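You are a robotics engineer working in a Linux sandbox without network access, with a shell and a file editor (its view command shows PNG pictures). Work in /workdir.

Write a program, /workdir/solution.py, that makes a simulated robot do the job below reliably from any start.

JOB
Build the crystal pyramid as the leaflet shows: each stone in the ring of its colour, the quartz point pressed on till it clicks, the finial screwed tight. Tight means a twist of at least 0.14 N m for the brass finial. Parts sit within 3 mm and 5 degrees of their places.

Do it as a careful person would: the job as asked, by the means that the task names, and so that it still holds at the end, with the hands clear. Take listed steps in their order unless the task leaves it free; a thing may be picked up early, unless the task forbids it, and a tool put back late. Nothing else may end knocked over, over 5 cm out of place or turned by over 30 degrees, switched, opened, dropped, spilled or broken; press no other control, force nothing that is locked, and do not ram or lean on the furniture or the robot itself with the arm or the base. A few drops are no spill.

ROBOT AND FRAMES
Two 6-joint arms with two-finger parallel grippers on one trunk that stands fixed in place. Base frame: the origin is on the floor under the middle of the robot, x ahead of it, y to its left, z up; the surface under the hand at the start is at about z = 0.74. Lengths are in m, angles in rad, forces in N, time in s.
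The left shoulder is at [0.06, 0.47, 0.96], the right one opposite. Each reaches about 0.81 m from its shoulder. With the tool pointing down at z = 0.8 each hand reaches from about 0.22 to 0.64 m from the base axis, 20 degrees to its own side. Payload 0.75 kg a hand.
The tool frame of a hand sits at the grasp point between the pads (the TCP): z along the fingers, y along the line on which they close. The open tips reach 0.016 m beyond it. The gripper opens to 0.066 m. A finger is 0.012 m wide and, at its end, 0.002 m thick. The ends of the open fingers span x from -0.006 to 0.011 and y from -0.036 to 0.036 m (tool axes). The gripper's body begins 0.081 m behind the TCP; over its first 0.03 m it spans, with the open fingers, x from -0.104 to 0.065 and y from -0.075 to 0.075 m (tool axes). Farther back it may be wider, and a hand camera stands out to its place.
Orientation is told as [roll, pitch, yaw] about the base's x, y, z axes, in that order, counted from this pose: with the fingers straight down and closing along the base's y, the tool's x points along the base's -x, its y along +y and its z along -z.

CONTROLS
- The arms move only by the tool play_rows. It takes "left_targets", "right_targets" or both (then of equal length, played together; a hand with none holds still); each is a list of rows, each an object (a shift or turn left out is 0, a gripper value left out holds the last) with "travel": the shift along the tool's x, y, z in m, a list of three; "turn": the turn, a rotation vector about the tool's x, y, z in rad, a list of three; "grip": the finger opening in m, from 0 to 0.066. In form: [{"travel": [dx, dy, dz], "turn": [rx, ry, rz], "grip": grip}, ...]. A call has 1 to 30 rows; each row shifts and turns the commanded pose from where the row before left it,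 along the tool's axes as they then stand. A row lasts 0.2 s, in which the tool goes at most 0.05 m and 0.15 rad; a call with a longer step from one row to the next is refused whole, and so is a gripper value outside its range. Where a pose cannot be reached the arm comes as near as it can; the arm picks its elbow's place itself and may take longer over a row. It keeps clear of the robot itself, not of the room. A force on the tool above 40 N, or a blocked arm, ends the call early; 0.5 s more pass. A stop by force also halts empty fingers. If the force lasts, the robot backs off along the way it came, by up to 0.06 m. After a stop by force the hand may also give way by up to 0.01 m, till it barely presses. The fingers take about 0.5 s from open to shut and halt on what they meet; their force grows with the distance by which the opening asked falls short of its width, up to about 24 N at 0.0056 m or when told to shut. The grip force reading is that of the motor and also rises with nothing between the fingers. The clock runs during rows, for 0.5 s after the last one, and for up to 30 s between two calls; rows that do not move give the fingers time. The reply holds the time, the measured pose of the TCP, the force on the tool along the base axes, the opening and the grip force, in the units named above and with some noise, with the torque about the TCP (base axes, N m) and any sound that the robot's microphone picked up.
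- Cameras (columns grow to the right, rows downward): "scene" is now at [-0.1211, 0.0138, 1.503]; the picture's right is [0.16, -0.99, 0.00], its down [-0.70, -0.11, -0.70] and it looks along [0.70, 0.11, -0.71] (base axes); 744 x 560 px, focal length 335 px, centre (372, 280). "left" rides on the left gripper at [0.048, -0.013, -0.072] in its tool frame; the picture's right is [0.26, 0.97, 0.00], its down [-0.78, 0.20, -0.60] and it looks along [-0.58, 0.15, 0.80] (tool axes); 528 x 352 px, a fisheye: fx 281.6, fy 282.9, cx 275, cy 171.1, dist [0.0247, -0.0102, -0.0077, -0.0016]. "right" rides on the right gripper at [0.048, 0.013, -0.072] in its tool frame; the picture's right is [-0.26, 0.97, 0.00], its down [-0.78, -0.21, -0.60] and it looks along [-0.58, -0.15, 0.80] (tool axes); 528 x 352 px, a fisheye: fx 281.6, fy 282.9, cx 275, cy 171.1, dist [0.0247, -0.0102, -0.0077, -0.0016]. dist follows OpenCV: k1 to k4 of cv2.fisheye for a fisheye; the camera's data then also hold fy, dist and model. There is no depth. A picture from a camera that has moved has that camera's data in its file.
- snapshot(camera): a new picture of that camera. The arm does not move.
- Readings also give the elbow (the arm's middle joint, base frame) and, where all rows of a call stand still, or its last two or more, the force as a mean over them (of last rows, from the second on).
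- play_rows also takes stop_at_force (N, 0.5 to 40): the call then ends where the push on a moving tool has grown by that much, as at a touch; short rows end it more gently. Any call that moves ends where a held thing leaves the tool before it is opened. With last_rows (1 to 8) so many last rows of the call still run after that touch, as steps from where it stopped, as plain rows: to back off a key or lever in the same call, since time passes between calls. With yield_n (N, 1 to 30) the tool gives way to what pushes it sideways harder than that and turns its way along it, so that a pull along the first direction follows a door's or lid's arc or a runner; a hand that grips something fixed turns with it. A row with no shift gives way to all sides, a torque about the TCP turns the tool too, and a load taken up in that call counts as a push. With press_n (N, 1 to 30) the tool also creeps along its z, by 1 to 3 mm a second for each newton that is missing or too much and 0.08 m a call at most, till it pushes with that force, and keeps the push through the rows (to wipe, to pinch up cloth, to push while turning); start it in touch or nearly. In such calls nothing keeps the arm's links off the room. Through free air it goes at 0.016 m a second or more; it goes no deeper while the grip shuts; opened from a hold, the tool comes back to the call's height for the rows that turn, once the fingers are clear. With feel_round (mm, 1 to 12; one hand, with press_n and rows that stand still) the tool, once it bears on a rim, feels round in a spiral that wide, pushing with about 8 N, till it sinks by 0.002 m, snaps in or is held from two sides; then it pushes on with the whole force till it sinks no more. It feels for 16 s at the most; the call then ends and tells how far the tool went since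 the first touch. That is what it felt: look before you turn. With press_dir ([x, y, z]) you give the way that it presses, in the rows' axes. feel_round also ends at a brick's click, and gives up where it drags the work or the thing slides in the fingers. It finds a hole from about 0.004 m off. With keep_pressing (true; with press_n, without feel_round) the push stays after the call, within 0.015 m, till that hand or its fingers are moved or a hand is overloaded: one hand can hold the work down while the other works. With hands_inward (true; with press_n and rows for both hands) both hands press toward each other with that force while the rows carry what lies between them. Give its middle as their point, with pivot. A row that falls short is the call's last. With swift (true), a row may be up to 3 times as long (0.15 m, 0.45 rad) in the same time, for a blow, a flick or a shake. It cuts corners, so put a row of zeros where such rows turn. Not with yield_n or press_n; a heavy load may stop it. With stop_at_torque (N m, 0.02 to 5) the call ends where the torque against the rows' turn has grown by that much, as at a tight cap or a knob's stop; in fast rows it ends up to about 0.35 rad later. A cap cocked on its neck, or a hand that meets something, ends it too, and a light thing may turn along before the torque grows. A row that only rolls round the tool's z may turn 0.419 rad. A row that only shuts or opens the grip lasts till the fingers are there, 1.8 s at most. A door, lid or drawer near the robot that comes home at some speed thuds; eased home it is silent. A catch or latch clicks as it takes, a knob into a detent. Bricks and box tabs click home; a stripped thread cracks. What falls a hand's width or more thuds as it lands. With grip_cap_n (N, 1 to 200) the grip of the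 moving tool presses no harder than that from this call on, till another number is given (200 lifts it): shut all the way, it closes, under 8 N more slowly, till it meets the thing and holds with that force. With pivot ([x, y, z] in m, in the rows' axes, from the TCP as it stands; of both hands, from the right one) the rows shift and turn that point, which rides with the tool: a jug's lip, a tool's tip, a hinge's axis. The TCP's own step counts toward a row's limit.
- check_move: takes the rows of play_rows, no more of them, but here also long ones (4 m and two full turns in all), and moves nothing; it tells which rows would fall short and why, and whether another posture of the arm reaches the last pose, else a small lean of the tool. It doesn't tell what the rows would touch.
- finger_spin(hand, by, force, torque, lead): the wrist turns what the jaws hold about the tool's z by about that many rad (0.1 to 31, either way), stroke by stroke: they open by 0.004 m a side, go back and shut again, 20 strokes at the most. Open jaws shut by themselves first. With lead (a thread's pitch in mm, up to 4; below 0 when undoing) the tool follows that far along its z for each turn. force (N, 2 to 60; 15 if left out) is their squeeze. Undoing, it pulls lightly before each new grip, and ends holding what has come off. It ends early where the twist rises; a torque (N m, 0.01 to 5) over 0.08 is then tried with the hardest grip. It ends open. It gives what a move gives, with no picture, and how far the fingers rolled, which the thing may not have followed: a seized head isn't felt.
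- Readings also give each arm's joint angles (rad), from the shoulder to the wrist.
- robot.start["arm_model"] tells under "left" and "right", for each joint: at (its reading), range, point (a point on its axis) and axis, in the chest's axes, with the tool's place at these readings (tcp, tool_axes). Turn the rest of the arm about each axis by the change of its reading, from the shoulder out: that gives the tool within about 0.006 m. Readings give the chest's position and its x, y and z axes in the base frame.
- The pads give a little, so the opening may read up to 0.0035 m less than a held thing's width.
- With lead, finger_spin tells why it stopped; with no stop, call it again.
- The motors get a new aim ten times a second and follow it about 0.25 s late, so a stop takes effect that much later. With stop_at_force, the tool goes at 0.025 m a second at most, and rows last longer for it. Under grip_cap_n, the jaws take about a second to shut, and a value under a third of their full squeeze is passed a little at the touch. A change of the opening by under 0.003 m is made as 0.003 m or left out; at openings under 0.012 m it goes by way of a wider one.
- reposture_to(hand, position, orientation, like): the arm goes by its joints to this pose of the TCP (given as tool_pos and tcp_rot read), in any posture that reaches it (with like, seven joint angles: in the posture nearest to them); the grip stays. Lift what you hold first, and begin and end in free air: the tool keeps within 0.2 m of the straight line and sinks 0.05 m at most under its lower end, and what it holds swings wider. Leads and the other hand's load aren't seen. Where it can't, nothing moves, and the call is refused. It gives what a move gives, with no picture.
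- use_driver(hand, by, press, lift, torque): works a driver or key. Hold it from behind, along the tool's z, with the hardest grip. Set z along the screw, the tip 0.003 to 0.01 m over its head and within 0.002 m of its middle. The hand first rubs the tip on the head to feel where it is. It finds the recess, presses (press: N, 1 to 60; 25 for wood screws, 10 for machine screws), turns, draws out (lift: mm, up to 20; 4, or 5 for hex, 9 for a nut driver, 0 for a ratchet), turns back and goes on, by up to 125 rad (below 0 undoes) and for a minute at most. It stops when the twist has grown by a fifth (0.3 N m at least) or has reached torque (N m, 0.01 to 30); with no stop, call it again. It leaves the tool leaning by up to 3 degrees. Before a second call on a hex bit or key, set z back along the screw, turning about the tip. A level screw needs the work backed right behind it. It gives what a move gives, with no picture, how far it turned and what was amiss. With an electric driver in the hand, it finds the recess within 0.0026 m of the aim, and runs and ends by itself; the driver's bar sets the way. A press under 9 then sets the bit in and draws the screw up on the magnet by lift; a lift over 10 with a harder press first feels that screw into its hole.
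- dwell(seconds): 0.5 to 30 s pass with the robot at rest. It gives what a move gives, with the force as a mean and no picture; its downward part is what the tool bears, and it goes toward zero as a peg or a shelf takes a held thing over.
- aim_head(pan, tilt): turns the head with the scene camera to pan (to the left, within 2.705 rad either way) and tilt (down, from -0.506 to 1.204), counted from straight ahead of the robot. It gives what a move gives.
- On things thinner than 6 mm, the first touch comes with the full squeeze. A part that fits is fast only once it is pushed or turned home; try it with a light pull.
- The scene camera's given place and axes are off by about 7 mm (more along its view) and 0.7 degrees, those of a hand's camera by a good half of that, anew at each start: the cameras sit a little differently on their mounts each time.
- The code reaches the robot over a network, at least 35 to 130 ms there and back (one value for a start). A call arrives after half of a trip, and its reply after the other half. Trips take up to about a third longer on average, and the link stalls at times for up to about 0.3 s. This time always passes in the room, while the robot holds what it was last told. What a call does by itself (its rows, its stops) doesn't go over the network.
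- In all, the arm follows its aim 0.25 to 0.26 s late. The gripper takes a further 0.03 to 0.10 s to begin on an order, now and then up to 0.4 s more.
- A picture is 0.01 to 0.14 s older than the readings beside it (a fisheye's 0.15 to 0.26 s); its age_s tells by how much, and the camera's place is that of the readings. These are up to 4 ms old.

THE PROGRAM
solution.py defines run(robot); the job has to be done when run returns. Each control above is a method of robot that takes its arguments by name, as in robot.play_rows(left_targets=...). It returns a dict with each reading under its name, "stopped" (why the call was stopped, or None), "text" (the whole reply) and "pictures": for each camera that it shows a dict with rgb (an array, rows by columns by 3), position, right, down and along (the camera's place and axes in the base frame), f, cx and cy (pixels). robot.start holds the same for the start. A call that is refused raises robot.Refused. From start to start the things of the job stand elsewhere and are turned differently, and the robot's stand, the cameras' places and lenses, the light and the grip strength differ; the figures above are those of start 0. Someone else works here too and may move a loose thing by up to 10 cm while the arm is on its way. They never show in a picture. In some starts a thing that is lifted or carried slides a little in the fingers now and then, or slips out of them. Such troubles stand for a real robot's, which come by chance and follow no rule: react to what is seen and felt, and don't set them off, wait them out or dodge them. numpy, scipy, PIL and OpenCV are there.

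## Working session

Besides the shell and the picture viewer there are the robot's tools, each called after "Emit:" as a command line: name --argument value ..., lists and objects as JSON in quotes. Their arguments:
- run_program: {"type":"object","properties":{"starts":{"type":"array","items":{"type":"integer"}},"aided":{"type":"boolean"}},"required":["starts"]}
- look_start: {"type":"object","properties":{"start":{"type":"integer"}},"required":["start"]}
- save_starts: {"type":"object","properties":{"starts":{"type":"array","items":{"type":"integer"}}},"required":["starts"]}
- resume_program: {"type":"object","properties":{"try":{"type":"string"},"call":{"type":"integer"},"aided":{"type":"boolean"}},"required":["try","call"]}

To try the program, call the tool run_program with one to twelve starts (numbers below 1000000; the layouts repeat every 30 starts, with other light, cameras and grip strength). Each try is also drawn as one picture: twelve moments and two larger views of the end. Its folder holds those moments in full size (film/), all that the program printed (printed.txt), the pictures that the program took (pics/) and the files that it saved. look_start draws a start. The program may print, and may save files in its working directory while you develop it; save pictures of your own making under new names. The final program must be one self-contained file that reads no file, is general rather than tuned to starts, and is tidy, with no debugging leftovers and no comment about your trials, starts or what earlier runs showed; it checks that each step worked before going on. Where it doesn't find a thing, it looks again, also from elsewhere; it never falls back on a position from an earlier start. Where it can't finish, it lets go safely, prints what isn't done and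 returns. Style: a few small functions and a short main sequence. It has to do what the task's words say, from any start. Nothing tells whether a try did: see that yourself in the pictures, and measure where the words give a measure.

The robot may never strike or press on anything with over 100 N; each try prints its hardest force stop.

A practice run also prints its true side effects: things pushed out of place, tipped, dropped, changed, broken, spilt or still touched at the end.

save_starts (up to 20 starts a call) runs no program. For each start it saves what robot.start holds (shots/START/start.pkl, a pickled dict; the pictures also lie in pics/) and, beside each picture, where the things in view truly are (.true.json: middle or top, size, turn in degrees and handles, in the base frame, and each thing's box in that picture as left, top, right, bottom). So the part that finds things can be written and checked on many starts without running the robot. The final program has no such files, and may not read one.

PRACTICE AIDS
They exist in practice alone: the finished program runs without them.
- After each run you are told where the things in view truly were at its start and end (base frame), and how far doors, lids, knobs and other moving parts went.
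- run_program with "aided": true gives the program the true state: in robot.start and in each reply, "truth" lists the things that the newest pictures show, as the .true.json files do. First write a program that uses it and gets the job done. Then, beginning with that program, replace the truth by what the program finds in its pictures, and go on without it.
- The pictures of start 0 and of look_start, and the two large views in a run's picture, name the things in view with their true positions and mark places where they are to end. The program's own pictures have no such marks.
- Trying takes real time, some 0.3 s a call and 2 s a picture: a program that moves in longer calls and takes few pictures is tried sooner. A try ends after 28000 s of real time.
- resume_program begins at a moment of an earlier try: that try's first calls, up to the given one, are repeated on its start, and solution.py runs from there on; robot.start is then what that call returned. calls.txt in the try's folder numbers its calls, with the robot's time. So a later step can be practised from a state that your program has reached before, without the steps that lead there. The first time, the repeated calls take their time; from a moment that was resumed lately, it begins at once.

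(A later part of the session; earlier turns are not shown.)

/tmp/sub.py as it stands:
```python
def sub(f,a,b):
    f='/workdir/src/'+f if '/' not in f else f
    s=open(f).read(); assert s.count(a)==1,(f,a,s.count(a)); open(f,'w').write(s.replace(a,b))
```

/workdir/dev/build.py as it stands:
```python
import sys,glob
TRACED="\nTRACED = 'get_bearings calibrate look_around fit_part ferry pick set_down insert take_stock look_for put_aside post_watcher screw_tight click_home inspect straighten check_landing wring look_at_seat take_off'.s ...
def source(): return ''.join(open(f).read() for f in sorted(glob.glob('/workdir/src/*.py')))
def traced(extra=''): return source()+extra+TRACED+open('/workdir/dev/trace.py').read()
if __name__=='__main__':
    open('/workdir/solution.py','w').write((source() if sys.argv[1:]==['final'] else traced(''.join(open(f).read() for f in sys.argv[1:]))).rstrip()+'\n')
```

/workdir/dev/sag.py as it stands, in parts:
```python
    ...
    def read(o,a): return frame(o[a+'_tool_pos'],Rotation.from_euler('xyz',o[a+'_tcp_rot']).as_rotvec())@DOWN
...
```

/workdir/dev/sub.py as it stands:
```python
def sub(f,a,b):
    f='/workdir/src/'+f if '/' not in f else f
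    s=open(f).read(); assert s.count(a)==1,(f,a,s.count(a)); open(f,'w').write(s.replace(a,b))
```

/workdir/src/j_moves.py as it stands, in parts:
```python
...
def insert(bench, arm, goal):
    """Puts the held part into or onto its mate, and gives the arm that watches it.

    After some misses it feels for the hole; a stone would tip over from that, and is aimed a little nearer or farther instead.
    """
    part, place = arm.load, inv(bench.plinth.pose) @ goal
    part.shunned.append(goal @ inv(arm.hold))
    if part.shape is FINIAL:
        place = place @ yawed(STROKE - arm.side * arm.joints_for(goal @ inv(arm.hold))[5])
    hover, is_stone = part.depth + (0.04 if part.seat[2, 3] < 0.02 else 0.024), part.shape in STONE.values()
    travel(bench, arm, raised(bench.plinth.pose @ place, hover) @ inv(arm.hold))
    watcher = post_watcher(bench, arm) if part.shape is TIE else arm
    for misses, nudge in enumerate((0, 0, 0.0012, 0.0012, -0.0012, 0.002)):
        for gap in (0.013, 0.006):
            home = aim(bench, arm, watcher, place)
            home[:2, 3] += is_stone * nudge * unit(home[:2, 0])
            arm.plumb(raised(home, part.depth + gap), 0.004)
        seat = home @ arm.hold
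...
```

```bash
cd /workdir; python3 - <<'E'
import sys; sys.path.insert(0,'/workdir/dev')
from sub import sub
sub('j_moves.py','else 0.024), part.shape','else 0.028), part.shape')
E
(python3 dev/dry.py dev/lay.pkl 0 6 7 8 9 & python3 dev/dry.py dev/lay.pkl 1 6 7 8 9; wait) 2>&1 | cut -c1-400; python3 dev/build.py; python3 -c "
import ast,builtins,symtable
src=open('/workdir/solution.py').read(); ns={}; exec(src,ns)
def walk(t):
    for s in t.get_symbols():
        if s.is_global() and s.is_referenced() and s.get_name() not in ns and not hasattr(builtins,s.get_name()): print('undefined',s.get_name(),t.get_name())
    for c in t.get_children(): walk(c)
walk(symtable.symtable(src,'s','exec'))
import re
tree=ast.parse(src); attrs={n.attr for n in ast.walk(tree) if isinstance(n,ast.Attribute)}; names={n.id for n in ast.walk(tree) if isinstance(n,ast.Name) and isinstance(n.ctx,ast.Load)}
for n in ast.walk(tree):
    if isinstance(n,ast.FunctionDef) and n.name not in attrs|names and not n.name.startswith('__'): print('unused',n.name)
"; rm -rf old/src6; cp -r src old/src6
```

```text
7 <dis Fl2.5/10> S0.3/0 r=0.49 [0.34 0.07]|sp 2.3/0|di 3.6/10|co 3.2/-10|qu R3.3/20|ta 2.1/0|ta 2.0/0|ta 2.1/0|ta 2.2/-10|bl 5.1/0|pi 4.5/20|pu 8.4/20|gr 5.9/0|sh 1.6/0|sh 1.6/0|sh 1.7/0|sh 4.2/0|ti R3.5/0|py R2.7/20|fi Fr6.9/10 4.2/0 41
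6 <dis Fl2.5/0> S0.6/-10 r=0.48 [0.35 0.09]|sp 3.0/-10|di 3.5/10|co R5.8/30|qu 3.0/20|ta 2.4/0|ta 2.1/0|ta 2.1/0|ta 2.1/0|bl 5.0/0|pi 5.3/20|pu Fl5.6/-30 4.7/20|gr 5.2/0|sh 1.7/0|sh 1.7/0|sh 1.7/0|sh 3.4/0|ti R3.5/0|py R3.3/-20|fi Fr5.9/10 3.0/0 47
9 S0.4/0 r=0.41 [0.39 0.21]|sp 4.2/-10|di Fr7.3/30 3.4/10|co 4.9/30|qu Fr3.2/10 2.0/0|ta 3.8/0|ta 3.1/10|ta 2.9/0|ta 1.7/10|bl 6.0/-30|pi Fr3.8/20 4.7/0|pu 6.1/30|gr 4.6/30|sh 2.9/0|sh 1.9/0|sh 1.8/0|sh 1.5/0|ti Fr5.5/0 3.7/0|py 3.6/-20|fi Fr3.3/10 1.4/0 41
8 <qua Fl1.9/0> <pur Fl2.1/0> <gre Fl2.4/-10> S0.9/0 r=0.45 [0.43 0.21]|sp 5.2/20|di Fl9.0/30 3.3/-10|co Fr4.8/20 2.6/10|qu 1.9/0|ta 4.2/20|ta 4.0/20|ta 3.3/20|ta 2.8/-10|bl 4.8/0|pi 4.5/30|pu 4.6/0|gr 4.9/0|sh 2.7/10|sh 2.5/0|sh 2.0/10|sh 3.0/0|ti Fr3.0/0 4.3/0|py Fr5.9/20 1.3/-10|fi Fr4.3/10 2.2/0 40
undefined k top
undefined place top
undefined radius top
undefined x top
undefined y top
undefined colour top
undefined out top
undefined slot top
undefined top top
undefined solid top
undefined a top
undefined b top
undefined tilt top
undefined rise top
undefined azimuth top
undefined lean top
undefined side top
undefined z top
undefined v top
```

Emit:
run_program --starts '[186,187,188,189,190,191,192,193,194,195,196,197]'

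```text
start 186: the program ran to its end; ended at 1741 s after 865 calls; force stops 0; side effects: none; picture: runs/020_start186/film.png
truly, at the start (base frame, m): walnut plinth middle [0.457, -0.006, 0.753], turned -84.0 degrees; tall copper post middle [0.532, 0.365, 0.803], turned -90.0 degrees; tall copper post middle [0.532, 0.325, 0.803], turned -90.0 degrees; tall copper post middle [0.532, 0.285, 0.803], turned -90.0 degrees; tall copper post middle [0.532, 0.245, 0.803], turned -90.0 degrees; short copper post middle [0.488, 0.345, 0.778], turned -90.0 degrees; short copper post middle [0.488, 0.305, 0.778], turned -90.0 degrees; short copper post middle [0.488, 0.265, 0.778], turned -90.0 degrees; short copper post middle [0.488, 0.225, 0.778], turned -90.0 degrees; brass spindle middle [0.532, 0.205, 0.776], turned -90.0 degrees; black spiral disc middle [0.298, 0.015, 0.745], turned -35.0 degrees; copper coil middle [0.598, -0.081, 0.752], turned -42.0 degrees; purple stone middle [0.685, 0.244, 0.755], turned -124.0 degrees; green stone middle [0.335, 0.27, 0.755], turned 18.0 degrees; blue stone middle [0.38, 0.216, 0.755], turned -54.0 degrees; pink stone middle [0.581, 0.299, 0.755], turned -104.0 degrees
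truly, at the end (base frame, m): walnut plinth middle [0.343, 0.096, 0.753], turned -88.0 degrees; tall copper post middle [0.385, 0.058, 0.806], turned 26.0 degrees; tall copper post middle [0.305, 0.054, 0.806], turned -127.0 degrees; tall copper post middle [0.301, 0.134, 0.806], turned 133.0 degrees; tall copper post middle [0.381, 0.138, 0.806], turned 43.0 degrees; short copper post middle [0.418, 0.027, 0.781], turned -59.0 degrees; short copper post middle [0.274, 0.021, 0.781], turned 36.0 degrees; short copper post middle [0.268, 0.165, 0.781], turned -28.0 degrees; short copper post middle [0.412, 0.171, 0.781], turned -131.0 degrees; black spiral disc middle [0.343, 0.096, 0.771], turned 87.0 degrees; copper coil middle [0.343, 0.096, 0.788], turned -7.0 degrees; purple stone middle [0.283, 0.093, 0.772], turned -40.0 degrees; green stone middle [0.346, 0.036, 0.772], turned 155.0 degrees; blue stone middle [0.403, 0.098, 0.772], turned -68.0 degrees; pink stone middle [0.341, 0.156, 0.772], turned 167.0 degrees; copper tie frame middle [0.343, 0.096, 0.806], turned 93.0 degrees
Trouble: the tie frame has slipped out of the fingers.
The pyramid is built.

start 187: the program ran to its end; ended at 1715 s after 850 calls; force stops 0; side effects: none; picture: runs/020_start187/film.png
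truly, at the start (base frame, m): walnut plinth middle [0.392, 0.057, 0.753], turned -92.0 degrees; tall copper post middle [0.482, 0.365, 0.803], turned -90.0 degrees; tall copper post middle [0.482, 0.325, 0.803], turned -90.0 degrees; tall copper post middle [0.482, 0.285, 0.803], turned -90.0 degrees; tall copper post middle [0.482, 0.245, 0.803], turned -90.0 degrees; short copper post middle [0.438, 0.345, 0.778], turned -90.0 degrees; short copper post middle [0.438, 0.305, 0.778], turned -90.0 degrees; short copper post middle [0.438, 0.265, 0.778], turned -90.0 degrees; short copper post middle [0.438, 0.225, 0.778], turned -90.0 degrees; brass spindle middle [0.482, 0.205, 0.776], turned -90.0 degrees; black spiral disc middle [0.215, 0.173, 0.745], turned 24.0 degrees; copper coil middle [0.396, 0.233, 0.752], turned -96.0 degrees; purple stone middle [0.552, 0.064, 0.755], turned 78.0 degrees; green stone middle [0.541, 0.244, 0.755], turned 164.0 degrees; blue stone middle [0.292, 0.266, 0.755], turned -77.0 degrees; pink stone middle [0.406, 0.464, 0.755], turned -128.0 degrees
truly, at the end (base frame, m): walnut plinth middle [0.308, 0.112, 0.753], turned -90.0 degrees; tall copper post middle [0.348, 0.073, 0.806], turned 31.0 degrees; tall copper post middle [0.268, 0.072, 0.806], turned -144.0 degrees; tall copper post middle [0.267, 0.152, 0.806], turned 124.0 degrees; tall copper post middle [0.347, 0.153, 0.806], turned 40.0 degrees; short copper post middle [0.38, 0.041, 0.781], turned 79.0 degrees; short copper post middle [0.236, 0.04, 0.781], turned 34.0 degrees; short copper post middle [0.236, 0.184, 0.781], turned -34.0 degrees; short copper post middle [0.38, 0.184, 0.781], turned 146.0 degrees; black spiral disc middle [0.308, 0.112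, 0.771], turned -109.0 degrees; copper coil middle [0.308, 0.112, 0.788], turned 127.0 degrees; purple stone middle [0.247, 0.113, 0.772], turned 107.0 degrees; green stone middle [0.308, 0.053, 0.772], turned -30.0 degrees; blue stone middle [0.368, 0.113, 0.772], turned -107.0 degrees; pink stone middle [0.307, 0.172, 0.772], turned -128.0 degrees; copper tie frame middle [0.308, 0.112, 0.806], turned 90.0 degrees
Trouble: the plinth does not show clearly.
The pyramid is built.

start 188: the program ran to its end; ended at 1778 s after 911 calls; force stops 0; side effects: none; picture: runs/020_start188/film.png
truly, at the start (base frame, m): walnut plinth middle [0.55, 0.08, 0.753], turned -90.0 degrees; tall copper post middle [0.632, 0.415, 0.803], turned -90.0 degrees; tall copper post middle [0.632, 0.375, 0.803], turned -90.0 degrees; tall copper post middle [0.632, 0.335, 0.803], turned -90.0 degrees; tall copper post middle [0.632, 0.295, 0.803], turned -90.0 degrees; short copper post middle [0.588, 0.395, 0.778], turned -90.0 degrees; short copper post middle [0.588, 0.355, 0.778], turned -90.0 degrees; short copper post middle [0.588, 0.315, 0.778], turned -90.0 degrees; short copper post middle [0.588, 0.275, 0.778], turned -90.0 degrees; brass spindle middle [0.632, 0.255, 0.776], turned -90.0 degrees; black spiral disc middle [0.691, 0.194, 0.745], turned 170.0 degrees; copper coil middle [0.51, -0.098, 0.752], turned -7.0 degrees; purple stone middle [0.398, 0.167, 0.755], turned -76.0 degrees; green stone middle [0.531, 0.213, 0.755], turned -129.0 degrees; blue stone middle [0.522, 0.556, 0.755], turned 83.0 degrees; pink stone middle [0.435, 0.332, 0.755], turned -130.0 degrees
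truly, at the end (base frame, m): walnut plinth middle [0.432, 0.195, 0.753], turned -94.0 degrees; tall copper post middle [0.469, 0.152, 0.806], turned 167.0 degrees; tall copper post middle [0.389, 0.158, 0.806], turned -92.0 degrees; tall copper post middle [0.395, 0.238, 0.806], turned 127.0 degrees; tall copper post middle [0.475, 0.232, 0.806], turned 95.0 degrees; short copper post middle [0.499, 0.118, 0.781], turned 175.0 degrees; short copper post middle [0.355, 0.128, 0.781], turned -93.0 degrees; short copper post middle [0.366, 0.272, 0.781], turned -45.0 degrees; short copper post middle [0.509, 0.261, 0.781], turned 131.0 degrees; black spiral disc middle [0.432, 0.195, 0.771], turned -11.0 degrees; copper coil middle [0.432, 0.195, 0.788], turned -53.0 degrees; purple stone middle [0.372, 0.2, 0.772], turned 26.0 degrees; green stone middle [0.427, 0.136, 0.772], turned -14.0 degrees; blue stone middle [0.492, 0.19, 0.772], turned -85.0 degrees; pink stone middle [0.437, 0.255, 0.772], turned -116.0 degrees; copper tie frame middle [0.433, 0.195, 0.806], turned 176.0 degrees
The pyramid is built.

start 189: the program ran to its end; ended at 1522 s after 786 calls; force stops 0; side effects: none; picture: runs/020_start189/film.png
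truly, at the start (base frame, m): walnut plinth middle [0.376, 0.219, 0.753], turned -175.0 degrees; tall copper post middle [0.582, 0.365, 0.803], turned -90.0 degrees; tall copper post middle [0.582, 0.325, 0.803], turned -90.0 degrees; tall copper post middle [0.582, 0.285, 0.803], turned -90.0 degrees; tall copper post middle [0.582, 0.245, 0.803], turned -90.0 degrees; short copper post middle [0.538, 0.345, 0.778], turned -90.0 degrees; short copper post middle [0.538, 0.305, 0.778], turned -90.0 degrees; short copper post middle [0.538, 0.265, 0.778], turned -90.0 degrees; short copper post middle [0.538, 0.225, 0.778], turned -90.0 degrees; brass spindle middle [0.582, 0.205, 0.776], turned -90.0 degrees; black spiral disc middle [0.582, -0.042, 0.745], turned 99.0 degrees; copper coil middle [0.574, 0.09, 0.752], turned -6.0 degrees; purple stone middle [0.619, 0.108, 0.755], turned 39.0 degrees; green stone middle [0.337, 0.353, 0.755], turned 47.0 degrees; blue stone middle [0.639, 0.237, 0.755], turned -100.0 degrees; pink stone middle [0.489, -0.075, 0.755], turned -122.0 degrees
truly, at the end (base frame, m): walnut plinth middle [0.377, 0.219, 0.753], turned -175.0 degrees; tall copper post middle [0.34, 0.175, 0.806], turned -77.0 degrees; tall copper post middle [0.333, 0.255, 0.806], turned 135.0 degrees; tall copper post middle [0.413, 0.262, 0.806], turned 75.0 degrees; tall copper post middle [0.42, 0.183, 0.806], turned -82.0 degrees; short copper post middle [0.311, 0.141, 0.781], turned 109.0 degrees; short copper post middle [0.299, 0.284, 0.781], turned -41.0 degrees; short copper post middle [0.442, 0.297, 0.781], turned -130.0 degrees; short copper post middle [0.454, 0.153, 0.781], turned 110.0 degrees; black spiral disc middle [0.376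, 0.219, 0.771], turned 14.0 degrees; copper coil middle [0.376, 0.219, 0.788], turned -106.0 degrees; purple stone middle [0.372, 0.278, 0.772], turned -16.0 degrees; green stone middle [0.316, 0.214, 0.772], turned 156.0 degrees; blue stone middle [0.382, 0.159, 0.772], turned -6.0 degrees; pink stone middle [0.435, 0.225, 0.772], turned 168.0 degrees; copper tie frame middle [0.377, 0.219, 0.806], turned -175.0 degrees
The pyramid is built.

start 190: the program ran to its end; ended at 1781 s after 907 calls; force stops 0; side effects: none; picture: runs/020_start190/film.png
truly, at the start (base frame, m): walnut plinth middle [0.488, -0.023, 0.753], turned 173.0 degrees; tall copper post middle [0.532, 0.315, 0.803], turned -90.0 degrees; tall copper post middle [0.532, 0.275, 0.803], turned -90.0 degrees; tall copper post middle [0.532, 0.235, 0.803], turned -90.0 degrees; tall copper post middle [0.532, 0.195, 0.803], turned -90.0 degrees; short copper post middle [0.488, 0.295, 0.778], turned -90.0 degrees; short copper post middle [0.488, 0.255, 0.778], turned -90.0 degrees; short copper post middle [0.488, 0.215, 0.778], turned -90.0 degrees; short copper post middle [0.488, 0.175, 0.778], turned -90.0 degrees; brass spindle middle [0.532, 0.155, 0.776], turned -90.0 degrees; black spiral disc middle [0.228, 0.084, 0.745], turned 7.0 degrees; copper coil middle [0.291, 0.19, 0.752], turned -134.0 degrees; purple stone middle [0.324, -0.032, 0.755], turned -27.0 degrees; green stone middle [0.34, 0.11, 0.755], turned 21.0 degrees; blue stone middle [0.332, 0.331, 0.755], turned 93.0 degrees; pink stone middle [0.412, 0.307, 0.755], turned 129.0 degrees
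truly, at the end (base frame, m): walnut plinth middle [0.342, 0.143, 0.753], turned -179.0 degrees; tall copper post middle [0.303, 0.102, 0.806], turned -82.0 degrees; tall copper post middle [0.302, 0.182, 0.806], turned 125.0 degrees; tall copper post middle [0.382, 0.183, 0.806], turned 41.0 degrees; tall copper post middle [0.383, 0.103, 0.806], turned -15.0 degrees; short copper post middle [0.271, 0.07, 0.781], turned 106.0 degrees; short copper post middle [0.269, 0.214, 0.781], turned -44.0 degrees; short copper post middle [0.413, 0.215, 0.781], turned -148.0 degrees; short copper post middle [0.415, 0.071, 0.781], turned 167.0 degrees; black spiral disc middle [0.342, 0.143, 0.771], turned 81.0 degrees; copper coil middle [0.342, 0.143, 0.788], turned 164.0 degrees; purple stone middle [0.342, 0.203, 0.772], turned -164.0 degrees; green stone middle [0.282, 0.143, 0.772], turned 126.0 degrees; blue stone middle [0.343, 0.082, 0.772], turned -27.0 degrees; pink stone middle [0.403, 0.143, 0.772], turned -139.0 degrees; copper tie frame middle [0.342, 0.143, 0.806], turned 91.0 degrees
Trouble: the green stone sits askew in the fingers.
The pyramid is built.

start 191: the program ran to its end; ended at 1903 s after 917 calls; force stops 0; side effects: none; picture: runs/020_start191/film.png
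truly, at the start (base frame, m): walnut plinth middle [0.501, -0.003, 0.753], turned 95.0 degrees; tall copper post middle [0.532, 0.315, 0.803], turned -90.0 degrees; tall copper post middle [0.532, 0.275, 0.803], turned -90.0 degrees; tall copper post middle [0.532, 0.235, 0.803], turned -90.0 degrees; tall copper post middle [0.532, 0.195, 0.803], turned -90.0 degrees; short copper post middle [0.488, 0.295, 0.778], turned -90.0 degrees; short copper post middle [0.488, 0.255, 0.778], turned -90.0 degrees; short copper post middle [0.488, 0.215, 0.778], turned -90.0 degrees; short copper post middle [0.488, 0.175, 0.778], turned -90.0 degrees; brass spindle middle [0.532, 0.155, 0.776], turned -90.0 degrees; black spiral disc middle [0.413, 0.288, 0.745], turned -7.0 degrees; copper coil middle [0.255, -0.298, 0.752], turned 4.0 degrees; purple stone middle [0.444, 0.433, 0.755], turned 43.0 degrees; green stone middle [0.358, 0.149, 0.755], turned -80.0 degrees; blue stone middle [0.309, 0.13, 0.755], turned 93.0 degrees; pink stone middle [0.239, -0.068, 0.755], turned 124.0 degrees
truly, at the end (base frame, m): walnut plinth middle [0.348, 0.09, 0.753], turned 96.0 degrees; tall copper post middle [0.304, 0.125, 0.806], turned -164.0 degrees; tall copper post middle [0.384, 0.134, 0.806], turned 60.0 degrees; tall copper post middle [0.393, 0.055, 0.806], turned -31.0 degrees; tall copper post middle [0.313, 0.046, 0.806], turned -136.0 degrees; short copper post middle [0.269, 0.154, 0.781], turned 127.0 degrees; short copper post middle [0.412, 0.169, 0.781], turned -129.0 degrees; short copper post middle [0.428, 0.026, 0.781], turned 138.0 degrees; short copper post middle [0.285, 0.011, 0.781], turned 65.0 degrees; black spiral disc middle [0.349, 0.09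, 0.771], turned 29.0 degrees; copper coil middle [0.349, 0.09, 0.788], turned -107.0 degrees; purple stone middle [0.408, 0.096, 0.772], turned 154.0 degrees; green stone middle [0.342, 0.149, 0.772], turned -114.0 degrees; blue stone middle [0.288, 0.084, 0.772], turned 76.0 degrees; pink stone middle [0.355, 0.03, 0.772], turned 75.0 degrees; copper tie frame middle [0.349, 0.09, 0.806], turned 6.0 degrees
Trouble: the blue stone has slipped out of the fingers.
Trouble: the blue stone has slipped out of the fingers.
The pyramid is built.

start 192: the program ran to its end; ended at 1497 s after 771 calls; force stops 0; side effects: none; picture: runs/020_start192/film.png
truly, at the start (base frame, m): walnut plinth middle [0.484, 0.067, 0.753], turned -9.0 degrees; tall copper post middle [0.532, 0.415, 0.803], turned -90.0 degrees; tall copper post middle [0.532, 0.375, 0.803], turned -90.0 degrees; tall copper post middle [0.532, 0.335, 0.803], turned -90.0 degrees; tall copper post middle [0.532, 0.295, 0.803], turned -90.0 degrees; short copper post middle [0.488, 0.395, 0.778], turned -90.0 degrees; short copper post middle [0.488, 0.355, 0.778], turned -90.0 degrees; short copper post middle [0.488, 0.315, 0.778], turned -90.0 degrees; short copper post middle [0.488, 0.275, 0.778], turned -90.0 degrees; brass spindle middle [0.532, 0.255, 0.776], turned -90.0 degrees; black spiral disc middle [0.418, 0.266, 0.745], turned 8.0 degrees; copper coil middle [0.507, -0.066, 0.752], turned -1.0 degrees; purple stone middle [0.274, 0.338, 0.755], turned 70.0 degrees; green stone middle [0.283, 0.014, 0.755], turned -129.0 degrees; blue stone middle [0.219, 0.179, 0.755], turned 86.0 degrees; pink stone middle [0.268, 0.147, 0.755], turned -88.0 degrees
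truly, at the end (base frame, m): walnut plinth middle [0.404, 0.123, 0.753], turned -11.0 degrees; tall copper post middle [0.45, 0.155, 0.806], turned 90.0 degrees; tall copper post middle [0.436, 0.076, 0.807], turned 88.0 degrees; tall copper post middle [0.357, 0.09, 0.806], turned -155.0 degrees; tall copper post middle [0.371, 0.169, 0.806], turned 114.0 degrees; short copper post middle [0.487, 0.18, 0.781], turned 3.0 degrees; short copper post middle [0.461, 0.038, 0.781], turned 125.0 degrees; short copper post middle [0.319, 0.065, 0.781], turned 24.0 degrees; short copper post middle [0.346, 0.206, 0.781], turned -53.0 degrees; black spiral disc middle [0.404, 0.122, 0.771], turned -107.0 degrees; copper coil middle [0.404, 0.122, 0.788], turned -147.0 degrees; purple stone middle [0.393, 0.063, 0.772], turned 104.0 degrees; green stone middle [0.463, 0.111, 0.772], turned 57.0 degrees; blue stone middle [0.414, 0.181, 0.772], turned 165.0 degrees; pink stone middle [0.345, 0.133, 0.772], turned -8.0 degrees; copper tie frame middle [0.403, 0.122, 0.806], turned -101.0 degrees
The pyramid is built.

start 193: the program ran to its end; ended at 1726 s after 851 calls; force stops 0; side effects: none; picture: runs/020_start193/film.png
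truly, at the start (base frame, m): walnut plinth middle [0.493, 0.02, 0.753], turned -65.0 degrees; tall copper post middle [0.532, 0.365, 0.803], turned -90.0 degrees; tall copper post middle [0.532, 0.325, 0.803], turned -90.0 degrees; tall copper post middle [0.532, 0.285, 0.803], turned -90.0 degrees; tall copper post middle [0.532, 0.245, 0.803], turned -90.0 degrees; short copper post middle [0.488, 0.345, 0.778], turned -90.0 degrees; short copper post middle [0.488, 0.305, 0.778], turned -90.0 degrees; short copper post middle [0.488, 0.265, 0.778], turned -90.0 degrees; short copper post middle [0.488, 0.225, 0.778], turned -90.0 degrees; brass spindle middle [0.532, 0.205, 0.776], turned -90.0 degrees; black spiral disc middle [0.394, 0.247, 0.745], turned -124.0 degrees; copper coil middle [0.316, 0.211, 0.752], turned 168.0 degrees; purple stone middle [0.294, 0.071, 0.755], turned -54.0 degrees; green stone middle [0.301, 0.398, 0.755], turned -22.0 degrees; blue stone middle [0.529, 0.458, 0.755], turned -178.0 degrees; pink stone middle [0.377, 0.453, 0.755], turned -44.0 degrees
truly, at the end (base frame, m): walnut plinth middle [0.363, 0.08, 0.753], turned -66.0 degrees; tall copper post middle [0.416, 0.059, 0.806], turned 31.0 degrees; tall copper post middle [0.343, 0.027, 0.806], turned -105.0 degrees; tall copper post middle [0.31, 0.1, 0.806], turned 169.0 degrees; tall copper post middle [0.383, 0.133, 0.806], turned 61.0 degrees; short copper post middle [0.458, 0.042, 0.781], turned 158.0 degrees; short copper post middle [0.326, -0.015, 0.781], turned 68.0 degrees; short copper post middle [0.268, 0.117, 0.781], turned -25.0 degrees; short copper post middle [0.4, 0.175, 0.781], turned 23.0 degrees; black spiral disc middle [0.363, 0.08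, 0.771], turned 19.0 degrees; copper coil middle [0.364, 0.08, 0.788], turned 117.0 degrees; purple stone middle [0.308, 0.056, 0.772], turned 73.0 degrees; green stone middle [0.387, 0.024, 0.772], turned -87.0 degrees; blue stone middle [0.417, 0.104, 0.772], turned 99.0 degrees; pink stone middle [0.339, 0.135, 0.772], turned 54.0 degrees; copper tie frame middle [0.363, 0.08, 0.806], turned 24.0 degrees
Trouble: the plinth has moved.
Trouble: the plinth does not show clearly.
The pyramid is built.

start 194: the program ran to its end; ended at 1632 s after 813 calls; force stops 0; side effects: none; picture: runs/020_start194/film.png
truly, at the start (base frame, m): walnut plinth middle [0.501, 0.163, 0.753], turned -3.0 degrees; tall copper post middle [0.532, 0.465, 0.803], turned -90.0 degrees; tall copper post middle [0.532, 0.425, 0.803], turned -90.0 degrees; tall copper post middle [0.532, 0.385, 0.803], turned -90.0 degrees; tall copper post middle [0.532, 0.345, 0.803], turned -90.0 degrees; short copper post middle [0.488, 0.445, 0.778], turned -90.0 degrees; short copper post middle [0.488, 0.405, 0.778], turned -90.0 degrees; short copper post middle [0.488, 0.365, 0.778], turned -90.0 degrees; short copper post middle [0.488, 0.325, 0.778], turned -90.0 degrees; brass spindle middle [0.532, 0.305, 0.776], turned -90.0 degrees; black spiral disc middle [0.332, 0.133, 0.745], turned -3.0 degrees; copper coil middle [0.37, 0.33, 0.752], turned 46.0 degrees; purple stone middle [0.326, 0.434, 0.755], turned -85.0 degrees; green stone middle [0.536, -0.003, 0.755], turned -70.0 degrees; blue stone middle [0.433, 0.456, 0.755], turned -163.0 degrees; pink stone middle [0.403, 0.397, 0.755], turned -24.0 degrees
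truly, at the end (base frame, m): walnut plinth middle [0.368, 0.158, 0.753], turned 2.0 degrees; tall copper post middle [0.407, 0.199, 0.806], turned 101.0 degrees; tall copper post middle [0.409, 0.119, 0.806], turned -13.0 degrees; tall copper post middle [0.33, 0.116, 0.806], turned -127.0 degrees; tall copper post middle [0.327, 0.196, 0.806], turned 126.0 degrees; short copper post middle [0.438, 0.232, 0.781], turned 142.0 degrees; short copper post middle [0.442, 0.088, 0.781], turned 170.0 degrees; short copper post middle [0.298, 0.084, 0.781], turned 49.0 degrees; short copper post middle [0.295, 0.228, 0.781], turned -39.0 degrees; black spiral disc middle [0.369, 0.157, 0.771], turned -121.0 degrees; copper coil middle [0.368, 0.157, 0.788], turned -27.0 degrees; purple stone middle [0.37, 0.097, 0.772], turned 128.0 degrees; green stone middle [0.428, 0.16, 0.772], turned 157.0 degrees; blue stone middle [0.366, 0.218, 0.772], turned 18.0 degrees; pink stone middle [0.308, 0.157, 0.772], turned 80.0 degrees; copper tie frame middle [0.368, 0.157, 0.806], turned 91.0 degrees
Trouble: the pink stone has moved.
The pyramid is built.

start 195: the program ran to its end; ended at 2066 s after 1001 calls; force stops 0; side effects: none; picture: runs/020_start195/film.png
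truly, at the start (base frame, m): walnut plinth middle [0.545, 0.014, 0.753], turned 171.0 degrees; tall copper post middle [0.582, 0.365, 0.803], turned -90.0 degrees; tall copper post middle [0.582, 0.325, 0.803], turned -90.0 degrees; tall copper post middle [0.582, 0.285, 0.803], turned -90.0 degrees; tall copper post middle [0.582, 0.245, 0.803], turned -90.0 degrees; short copper post middle [0.538, 0.345, 0.778], turned -90.0 degrees; short copper post middle [0.538, 0.305, 0.778], turned -90.0 degrees; short copper post middle [0.538, 0.265, 0.778], turned -90.0 degrees; short copper post middle [0.538, 0.225, 0.778], turned -90.0 degrees; brass spindle middle [0.582, 0.205, 0.776], turned -90.0 degrees; black spiral disc middle [0.334, -0.183, 0.745], turned -178.0 degrees; copper coil middle [0.327, 0.153, 0.752], turned 20.0 degrees; purple stone middle [0.286, 0.262, 0.755], turned -76.0 degrees; green stone middle [0.628, 0.279, 0.755], turned -113.0 degrees; blue stone middle [0.377, 0.368, 0.755], turned -119.0 degrees; pink stone middle [0.384, 0.211, 0.755], turned -158.0 degrees
truly, at the end (base frame, m): walnut plinth middle [0.376, 0.127, 0.753], turned 177.0 degrees; tall copper post middle [0.334, 0.089, 0.806], turned -84.0 degrees; tall copper post middle [0.338, 0.169, 0.806], turned 122.0 degrees; tall copper post middle [0.418, 0.165, 0.806], turned 32.0 degrees; tall copper post middle [0.414, 0.085, 0.806], turned -21.0 degrees; short copper post middle [0.3, 0.059, 0.781], turned -28.0 degrees; short copper post middle [0.308, 0.203, 0.781], turned -48.0 degrees; short copper post middle [0.452, 0.194, 0.781], turned -138.0 degrees; short copper post middle [0.444, 0.05, 0.781], turned 146.0 degrees; black spiral disc middle [0.376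, 0.127, 0.771], turned -77.0 degrees; copper coil middle [0.376, 0.127, 0.788], turned -150.0 degrees; purple stone middle [0.379, 0.186, 0.772], turned -50.0 degrees; green stone middle [0.317, 0.13, 0.772], turned -115.0 degrees; blue stone middle [0.373, 0.066, 0.772], turned -122.0 degrees; pink stone middle [0.437, 0.123, 0.772], turned 4.0 degrees; copper tie frame middle [0.376, 0.127, 0.806], turned -3.0 degrees
Trouble: the disc cannot be gripped again.
Trouble: the short post is not to be seen.
Trouble: the plinth is not where it was.
The pyramid is built.

start 196: the program ran to its end; ended at 1557 s after 832 calls; force stops 0; side effects: none; picture: runs/020_start196/film.png
truly, at the start (base frame, m): walnut plinth middle [0.532, -0.034, 0.753], turned 5.0 degrees; tall copper post middle [0.582, 0.315, 0.803], turned -90.0 degrees; tall copper post middle [0.582, 0.275, 0.803], turned -90.0 degrees; tall copper post middle [0.582, 0.235, 0.803], turned -90.0 degrees; tall copper post middle [0.582, 0.195, 0.803], turned -90.0 degrees; short copper post middle [0.538, 0.295, 0.778], turned -90.0 degrees; short copper post middle [0.538, 0.255, 0.778], turned -90.0 degrees; short copper post middle [0.538, 0.215, 0.778], turned -90.0 degrees; short copper post middle [0.538, 0.175, 0.778], turned -90.0 degrees; brass spindle middle [0.582, 0.155, 0.776], turned -90.0 degrees; black spiral disc middle [0.305, 0.027, 0.745], turned 152.0 degrees; copper coil middle [0.401, 0.051, 0.752], turned 117.0 degrees; purple stone middle [0.491, 0.149, 0.755], turned 11.0 degrees; green stone middle [0.333, 0.266, 0.755], turned -122.0 degrees; blue stone middle [0.404, 0.359, 0.755], turned -148.0 degrees; pink stone middle [0.644, 0.202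, 0.755], turned -12.0 degrees
truly, at the end (base frame, m): walnut plinth middle [0.358, 0.09, 0.753], turned -1.0 degrees; tall copper post middle [0.398, 0.13, 0.806], turned 116.0 degrees; tall copper post middle [0.397, 0.05, 0.806], turned -36.0 degrees; tall copper post middle [0.317, 0.051, 0.806], turned -125.0 degrees; tall copper post middle [0.318, 0.131, 0.806], turned 123.0 degrees; short copper post middle [0.431, 0.16, 0.781], turned 10.0 degrees; short copper post middle [0.429, 0.017, 0.781], turned 148.0 degrees; short copper post middle [0.284, 0.019, 0.781], turned 44.0 degrees; short copper post middle [0.287, 0.163, 0.781], turned -46.0 degrees; black spiral disc middle [0.358, 0.09, 0.771], turned 141.0 degrees; copper coil middle [0.358, 0.09, 0.788], turned -33.0 degrees; purple stone middle [0.357, 0.03, 0.772], turned 10.0 degrees; green stone middle [0.417, 0.089, 0.772], turned 25.0 degrees; blue stone middle [0.359, 0.15, 0.772], turned 61.0 degrees; pink stone middle [0.298, 0.091, 0.772], turned 16.0 degrees; copper tie frame middle [0.358, 0.09, 0.806], turned 89.0 degrees
The pyramid is built.

start 197: the program ran to its end; ended at 2638 s after 1250 calls; force stops 0; side effects: none; picture: runs/020_start197/film.png
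truly, at the start (base frame, m): walnut plinth middle [0.492, -0.021, 0.753], turned -94.0 degrees; tall copper post middle [0.532, 0.315, 0.803], turned -90.0 degrees; tall copper post middle [0.532, 0.275, 0.803], turned -90.0 degrees; tall copper post middle [0.532, 0.235, 0.803], turned -90.0 degrees; tall copper post middle [0.532, 0.195, 0.803], turned -90.0 degrees; short copper post middle [0.488, 0.295, 0.778], turned -90.0 degrees; short copper post middle [0.488, 0.255, 0.778], turned -90.0 degrees; short copper post middle [0.488, 0.215, 0.778], turned -90.0 degrees; short copper post middle [0.488, 0.175, 0.778], turned -90.0 degrees; brass spindle middle [0.532, 0.155, 0.776], turned -90.0 degrees; black spiral disc middle [0.324, 0.121, 0.745], turned 36.0 degrees; copper coil middle [0.309, -0.34, 0.752], turned -167.0 degrees; purple stone middle [0.608, 0.319, 0.755], turned -70.0 degrees; green stone middle [0.595, 0.225, 0.755], turned -61.0 degrees; blue stone middle [0.427, 0.316, 0.755], turned -26.0 degrees; pink stone middle [0.271, -0.004, 0.755], turned -169.0 degrees
truly, at the end (base frame, m): walnut plinth middle [0.343, 0.083, 0.753], turned -88.0 degrees; tall copper post middle [0.384, 0.045, 0.806], turned 15.0 degrees; tall copper post middle [0.304, 0.042, 0.806], turned -146.0 degrees; tall copper post middle [0.301, 0.122, 0.806], turned 132.0 degrees; tall copper post middle [0.381, 0.125, 0.806], turned 39.0 degrees; short copper post middle [0.418, 0.014, 0.781], turned -31.0 degrees; short copper post middle [0.274, 0.009, 0.781], turned 34.0 degrees; short copper post middle [0.268, 0.153, 0.781], turned -44.0 degrees; short copper post middle [0.412, 0.158, 0.781], turned 81.0 degrees; black spiral disc middle [0.343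, 0.083, 0.771], turned -141.0 degrees; copper coil middle [0.343, 0.083, 0.788], turned 81.0 degrees; purple stone middle [0.282, 0.081, 0.772], turned -72.0 degrees; green stone middle [0.346, 0.023, 0.772], turned -75.0 degrees; blue stone middle [0.402, 0.085, 0.772], turned 79.0 degrees; pink stone middle [0.34, 0.143, 0.772], turned -152.0 degrees; copper tie frame middle [0.343, 0.084, 0.806], turned -178.0 degrees
Trouble: the coil has slipped out of the fingers.
Trouble: the place of the coil is out of reach.
Trouble: the blue stone has slipped out of the fingers.
Trouble: the blue stone is not where it was.
Trouble: the plinth does not show clearly.
Trouble: the pyramid frame has slipped out of the fingers.
Trouble: the finial has slipped out of the fingers.
The pyramid is built.
```

```bash
cd /workdir
ls runs/020_start186 runs/020_start186/film; for s in $(seq 186 197); do d=runs/020_start$s; echo "$s snap:$(grep -c snap $d/notes.txt) $(grep -A40 ' wring' $d/notes.txt | grep rolled | tail -3 | sed 's/.* T \([-0-9.]*\).*/\1/' | tr '\n' ' ') gap $(grep ' gap ' $d/notes.txt | tail -1 | awk '{print $4}') $(grep 'check_seat \(finial\|pyramid\|quartz\)' $d/notes.txt | tail -1 | cut -c12-120) $(tail -1 $d/notes.txt)"; done
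```

```text
runs/020_start186:
calls.txt
film
film.png
keep.pkl
log.pkl
notes.txt
pics
printed.txt
solution.py

runs/020_start186/film:
00_0s.png
01_40s.png
02_105s.png
03_177s.png
04_294s.png
05_414s.png
06_637s.png
07_881s.png
08_1089s.png
09_1255s.png
10_1544s.png
11_1741s.png
186 snap:2 0.19 0.23 0.27  gap 0.23   check_seat finial FITTED [ 0.1 -0.2 -0.1  0.9 -0.3 -4.6]  865  1741  END cpu 229.71
187 snap:2 0.20 0.24 0.24  gap 0.13   check_seat finial FITTED [ 0.1 -0.9 -0.9  0.3 -2.5 -0.2]  850  1715  END cpu 247.65
188 snap:2 0.18 0.23 0.28  gap 0.77   check_seat finial FITTED [ -0.9  -0.3   0.    1.8  -6.2 -14.8]  911  1778  END cpu 217.94
189 snap:2 0.21 0.24 0.26  gap 0.11   check_seat finial FITTED [ 0.1  0.1 -0.  -1.1 -0.1 -2.8]  786  1522  END cpu 189.97
190 snap:2 0.21 0.26 0.22  gap 0.01   check_seat finial FITTED [ 0.5 -0.6 -0.2  3.3  2.  -1.6]  907  1781  END cpu 218.16
191 snap:2 0.20 0.22 0.26  gap -0.26    check_seat finial FITTED [-0.5 -0.9  0.8  2.2 -2.8 -1.1]  917  1903  END cpu 302.91
192 snap:2 0.19 0.24 0.24  gap -0.42   check_seat finial FITTED [-1.   0.5  0.8 -0.1 -6.2  0.1]  771  1497  END cpu 232.22
193 snap:2 0.23 0.23 0.24  gap -0.16   check_seat finial FITTED [-0.3  0.   0.6  0.8 -5.1  1.3]  851  1726  END cpu 240.39
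194 snap:2 0.20 0.24 0.23  gap -0.36   check_seat finial FITTED [-0.4  0.1  0.6 -0.6 -3.1 -3.2]  813  1632  END cpu 202.52
195 snap:2 0.18 0.28 0.22  gap 0.41   check_seat finial FITTED [ 0.8  0.1  0.3 -0.6  3.1 -1.9] 1001  2066  END cpu 284.15
196 snap:2 0.21 0.26 0.27  gap 0.82   check_seat finial FITTED [-0.4 -0.3  0.4  2.3 -0.1 -2.9]  832  1557  END cpu 194.17
197 snap:2 0.24 0.19 0.23  gap 0.22   check_seat finial FITTED [-0.6 -0.4 -1.7 -7.   8.1 -7.5] 1250  2638  END cpu 398.47
```

```bash
cd /workdir; python3 - <<'E'
import cv2,glob,numpy as np
im=cv2.imread('runs/020_start186/film.png'); print(im.shape)
print(sorted(glob.glob('runs/020_start186/film/*')))
E
```

```text
(1000, 1280, 3)
['runs/020_start186/film/00_0s.png', 'runs/020_start186/film/01_40s.png', 'runs/020_start186/film/02_105s.png', 'runs/020_start186/film/03_177s.png', 'runs/020_start186/film/04_294s.png', 'runs/020_start186/film/05_414s.png', 'runs/020_start186/film/06_637s.png', 'runs/020_start186/film/07_881s.png', 'runs/020_start186/film/08_1089s.png', 'runs/020_start186/film/09_1255s.png', 'runs/020_start186/film/10_1544s.png', 'runs/020_start186/film/11_1741s.png']
```

```bash
cd /workdir; cat > dev/ends.py <<'E'
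import sys,cv2,glob,numpy as np
ims=[]
for d in sorted(glob.glob('/workdir/runs/%s_start*'%sys.argv[1])):
    fs=sorted([f for f in glob.glob(d+'/pics/*.png') if 'scene' not in f],key=lambda f:int(f.split('/')[-1].split('_')[0]))
    im=cv2.imread(fs[-int(sys.argv[2]) if len(sys.argv)>2 else -1])[:300,70:470].copy(); im=(255*(im/255.)**0.8).astype('u1'); cv2.putText(im,d.split('start')[1],(5,20),0,0.7,(0,255,255),2); ims.append(im)
ims+=[0*ims[0]]*(-len(ims)%4)
cv2.imwrite('/tmp/v.png',np.vstack([np.hstack(ims[k:k+4]) for k in range(0,len(ims),4)]))
E
python3 dev/ends.py 020 2
```

```text
(no output)
```

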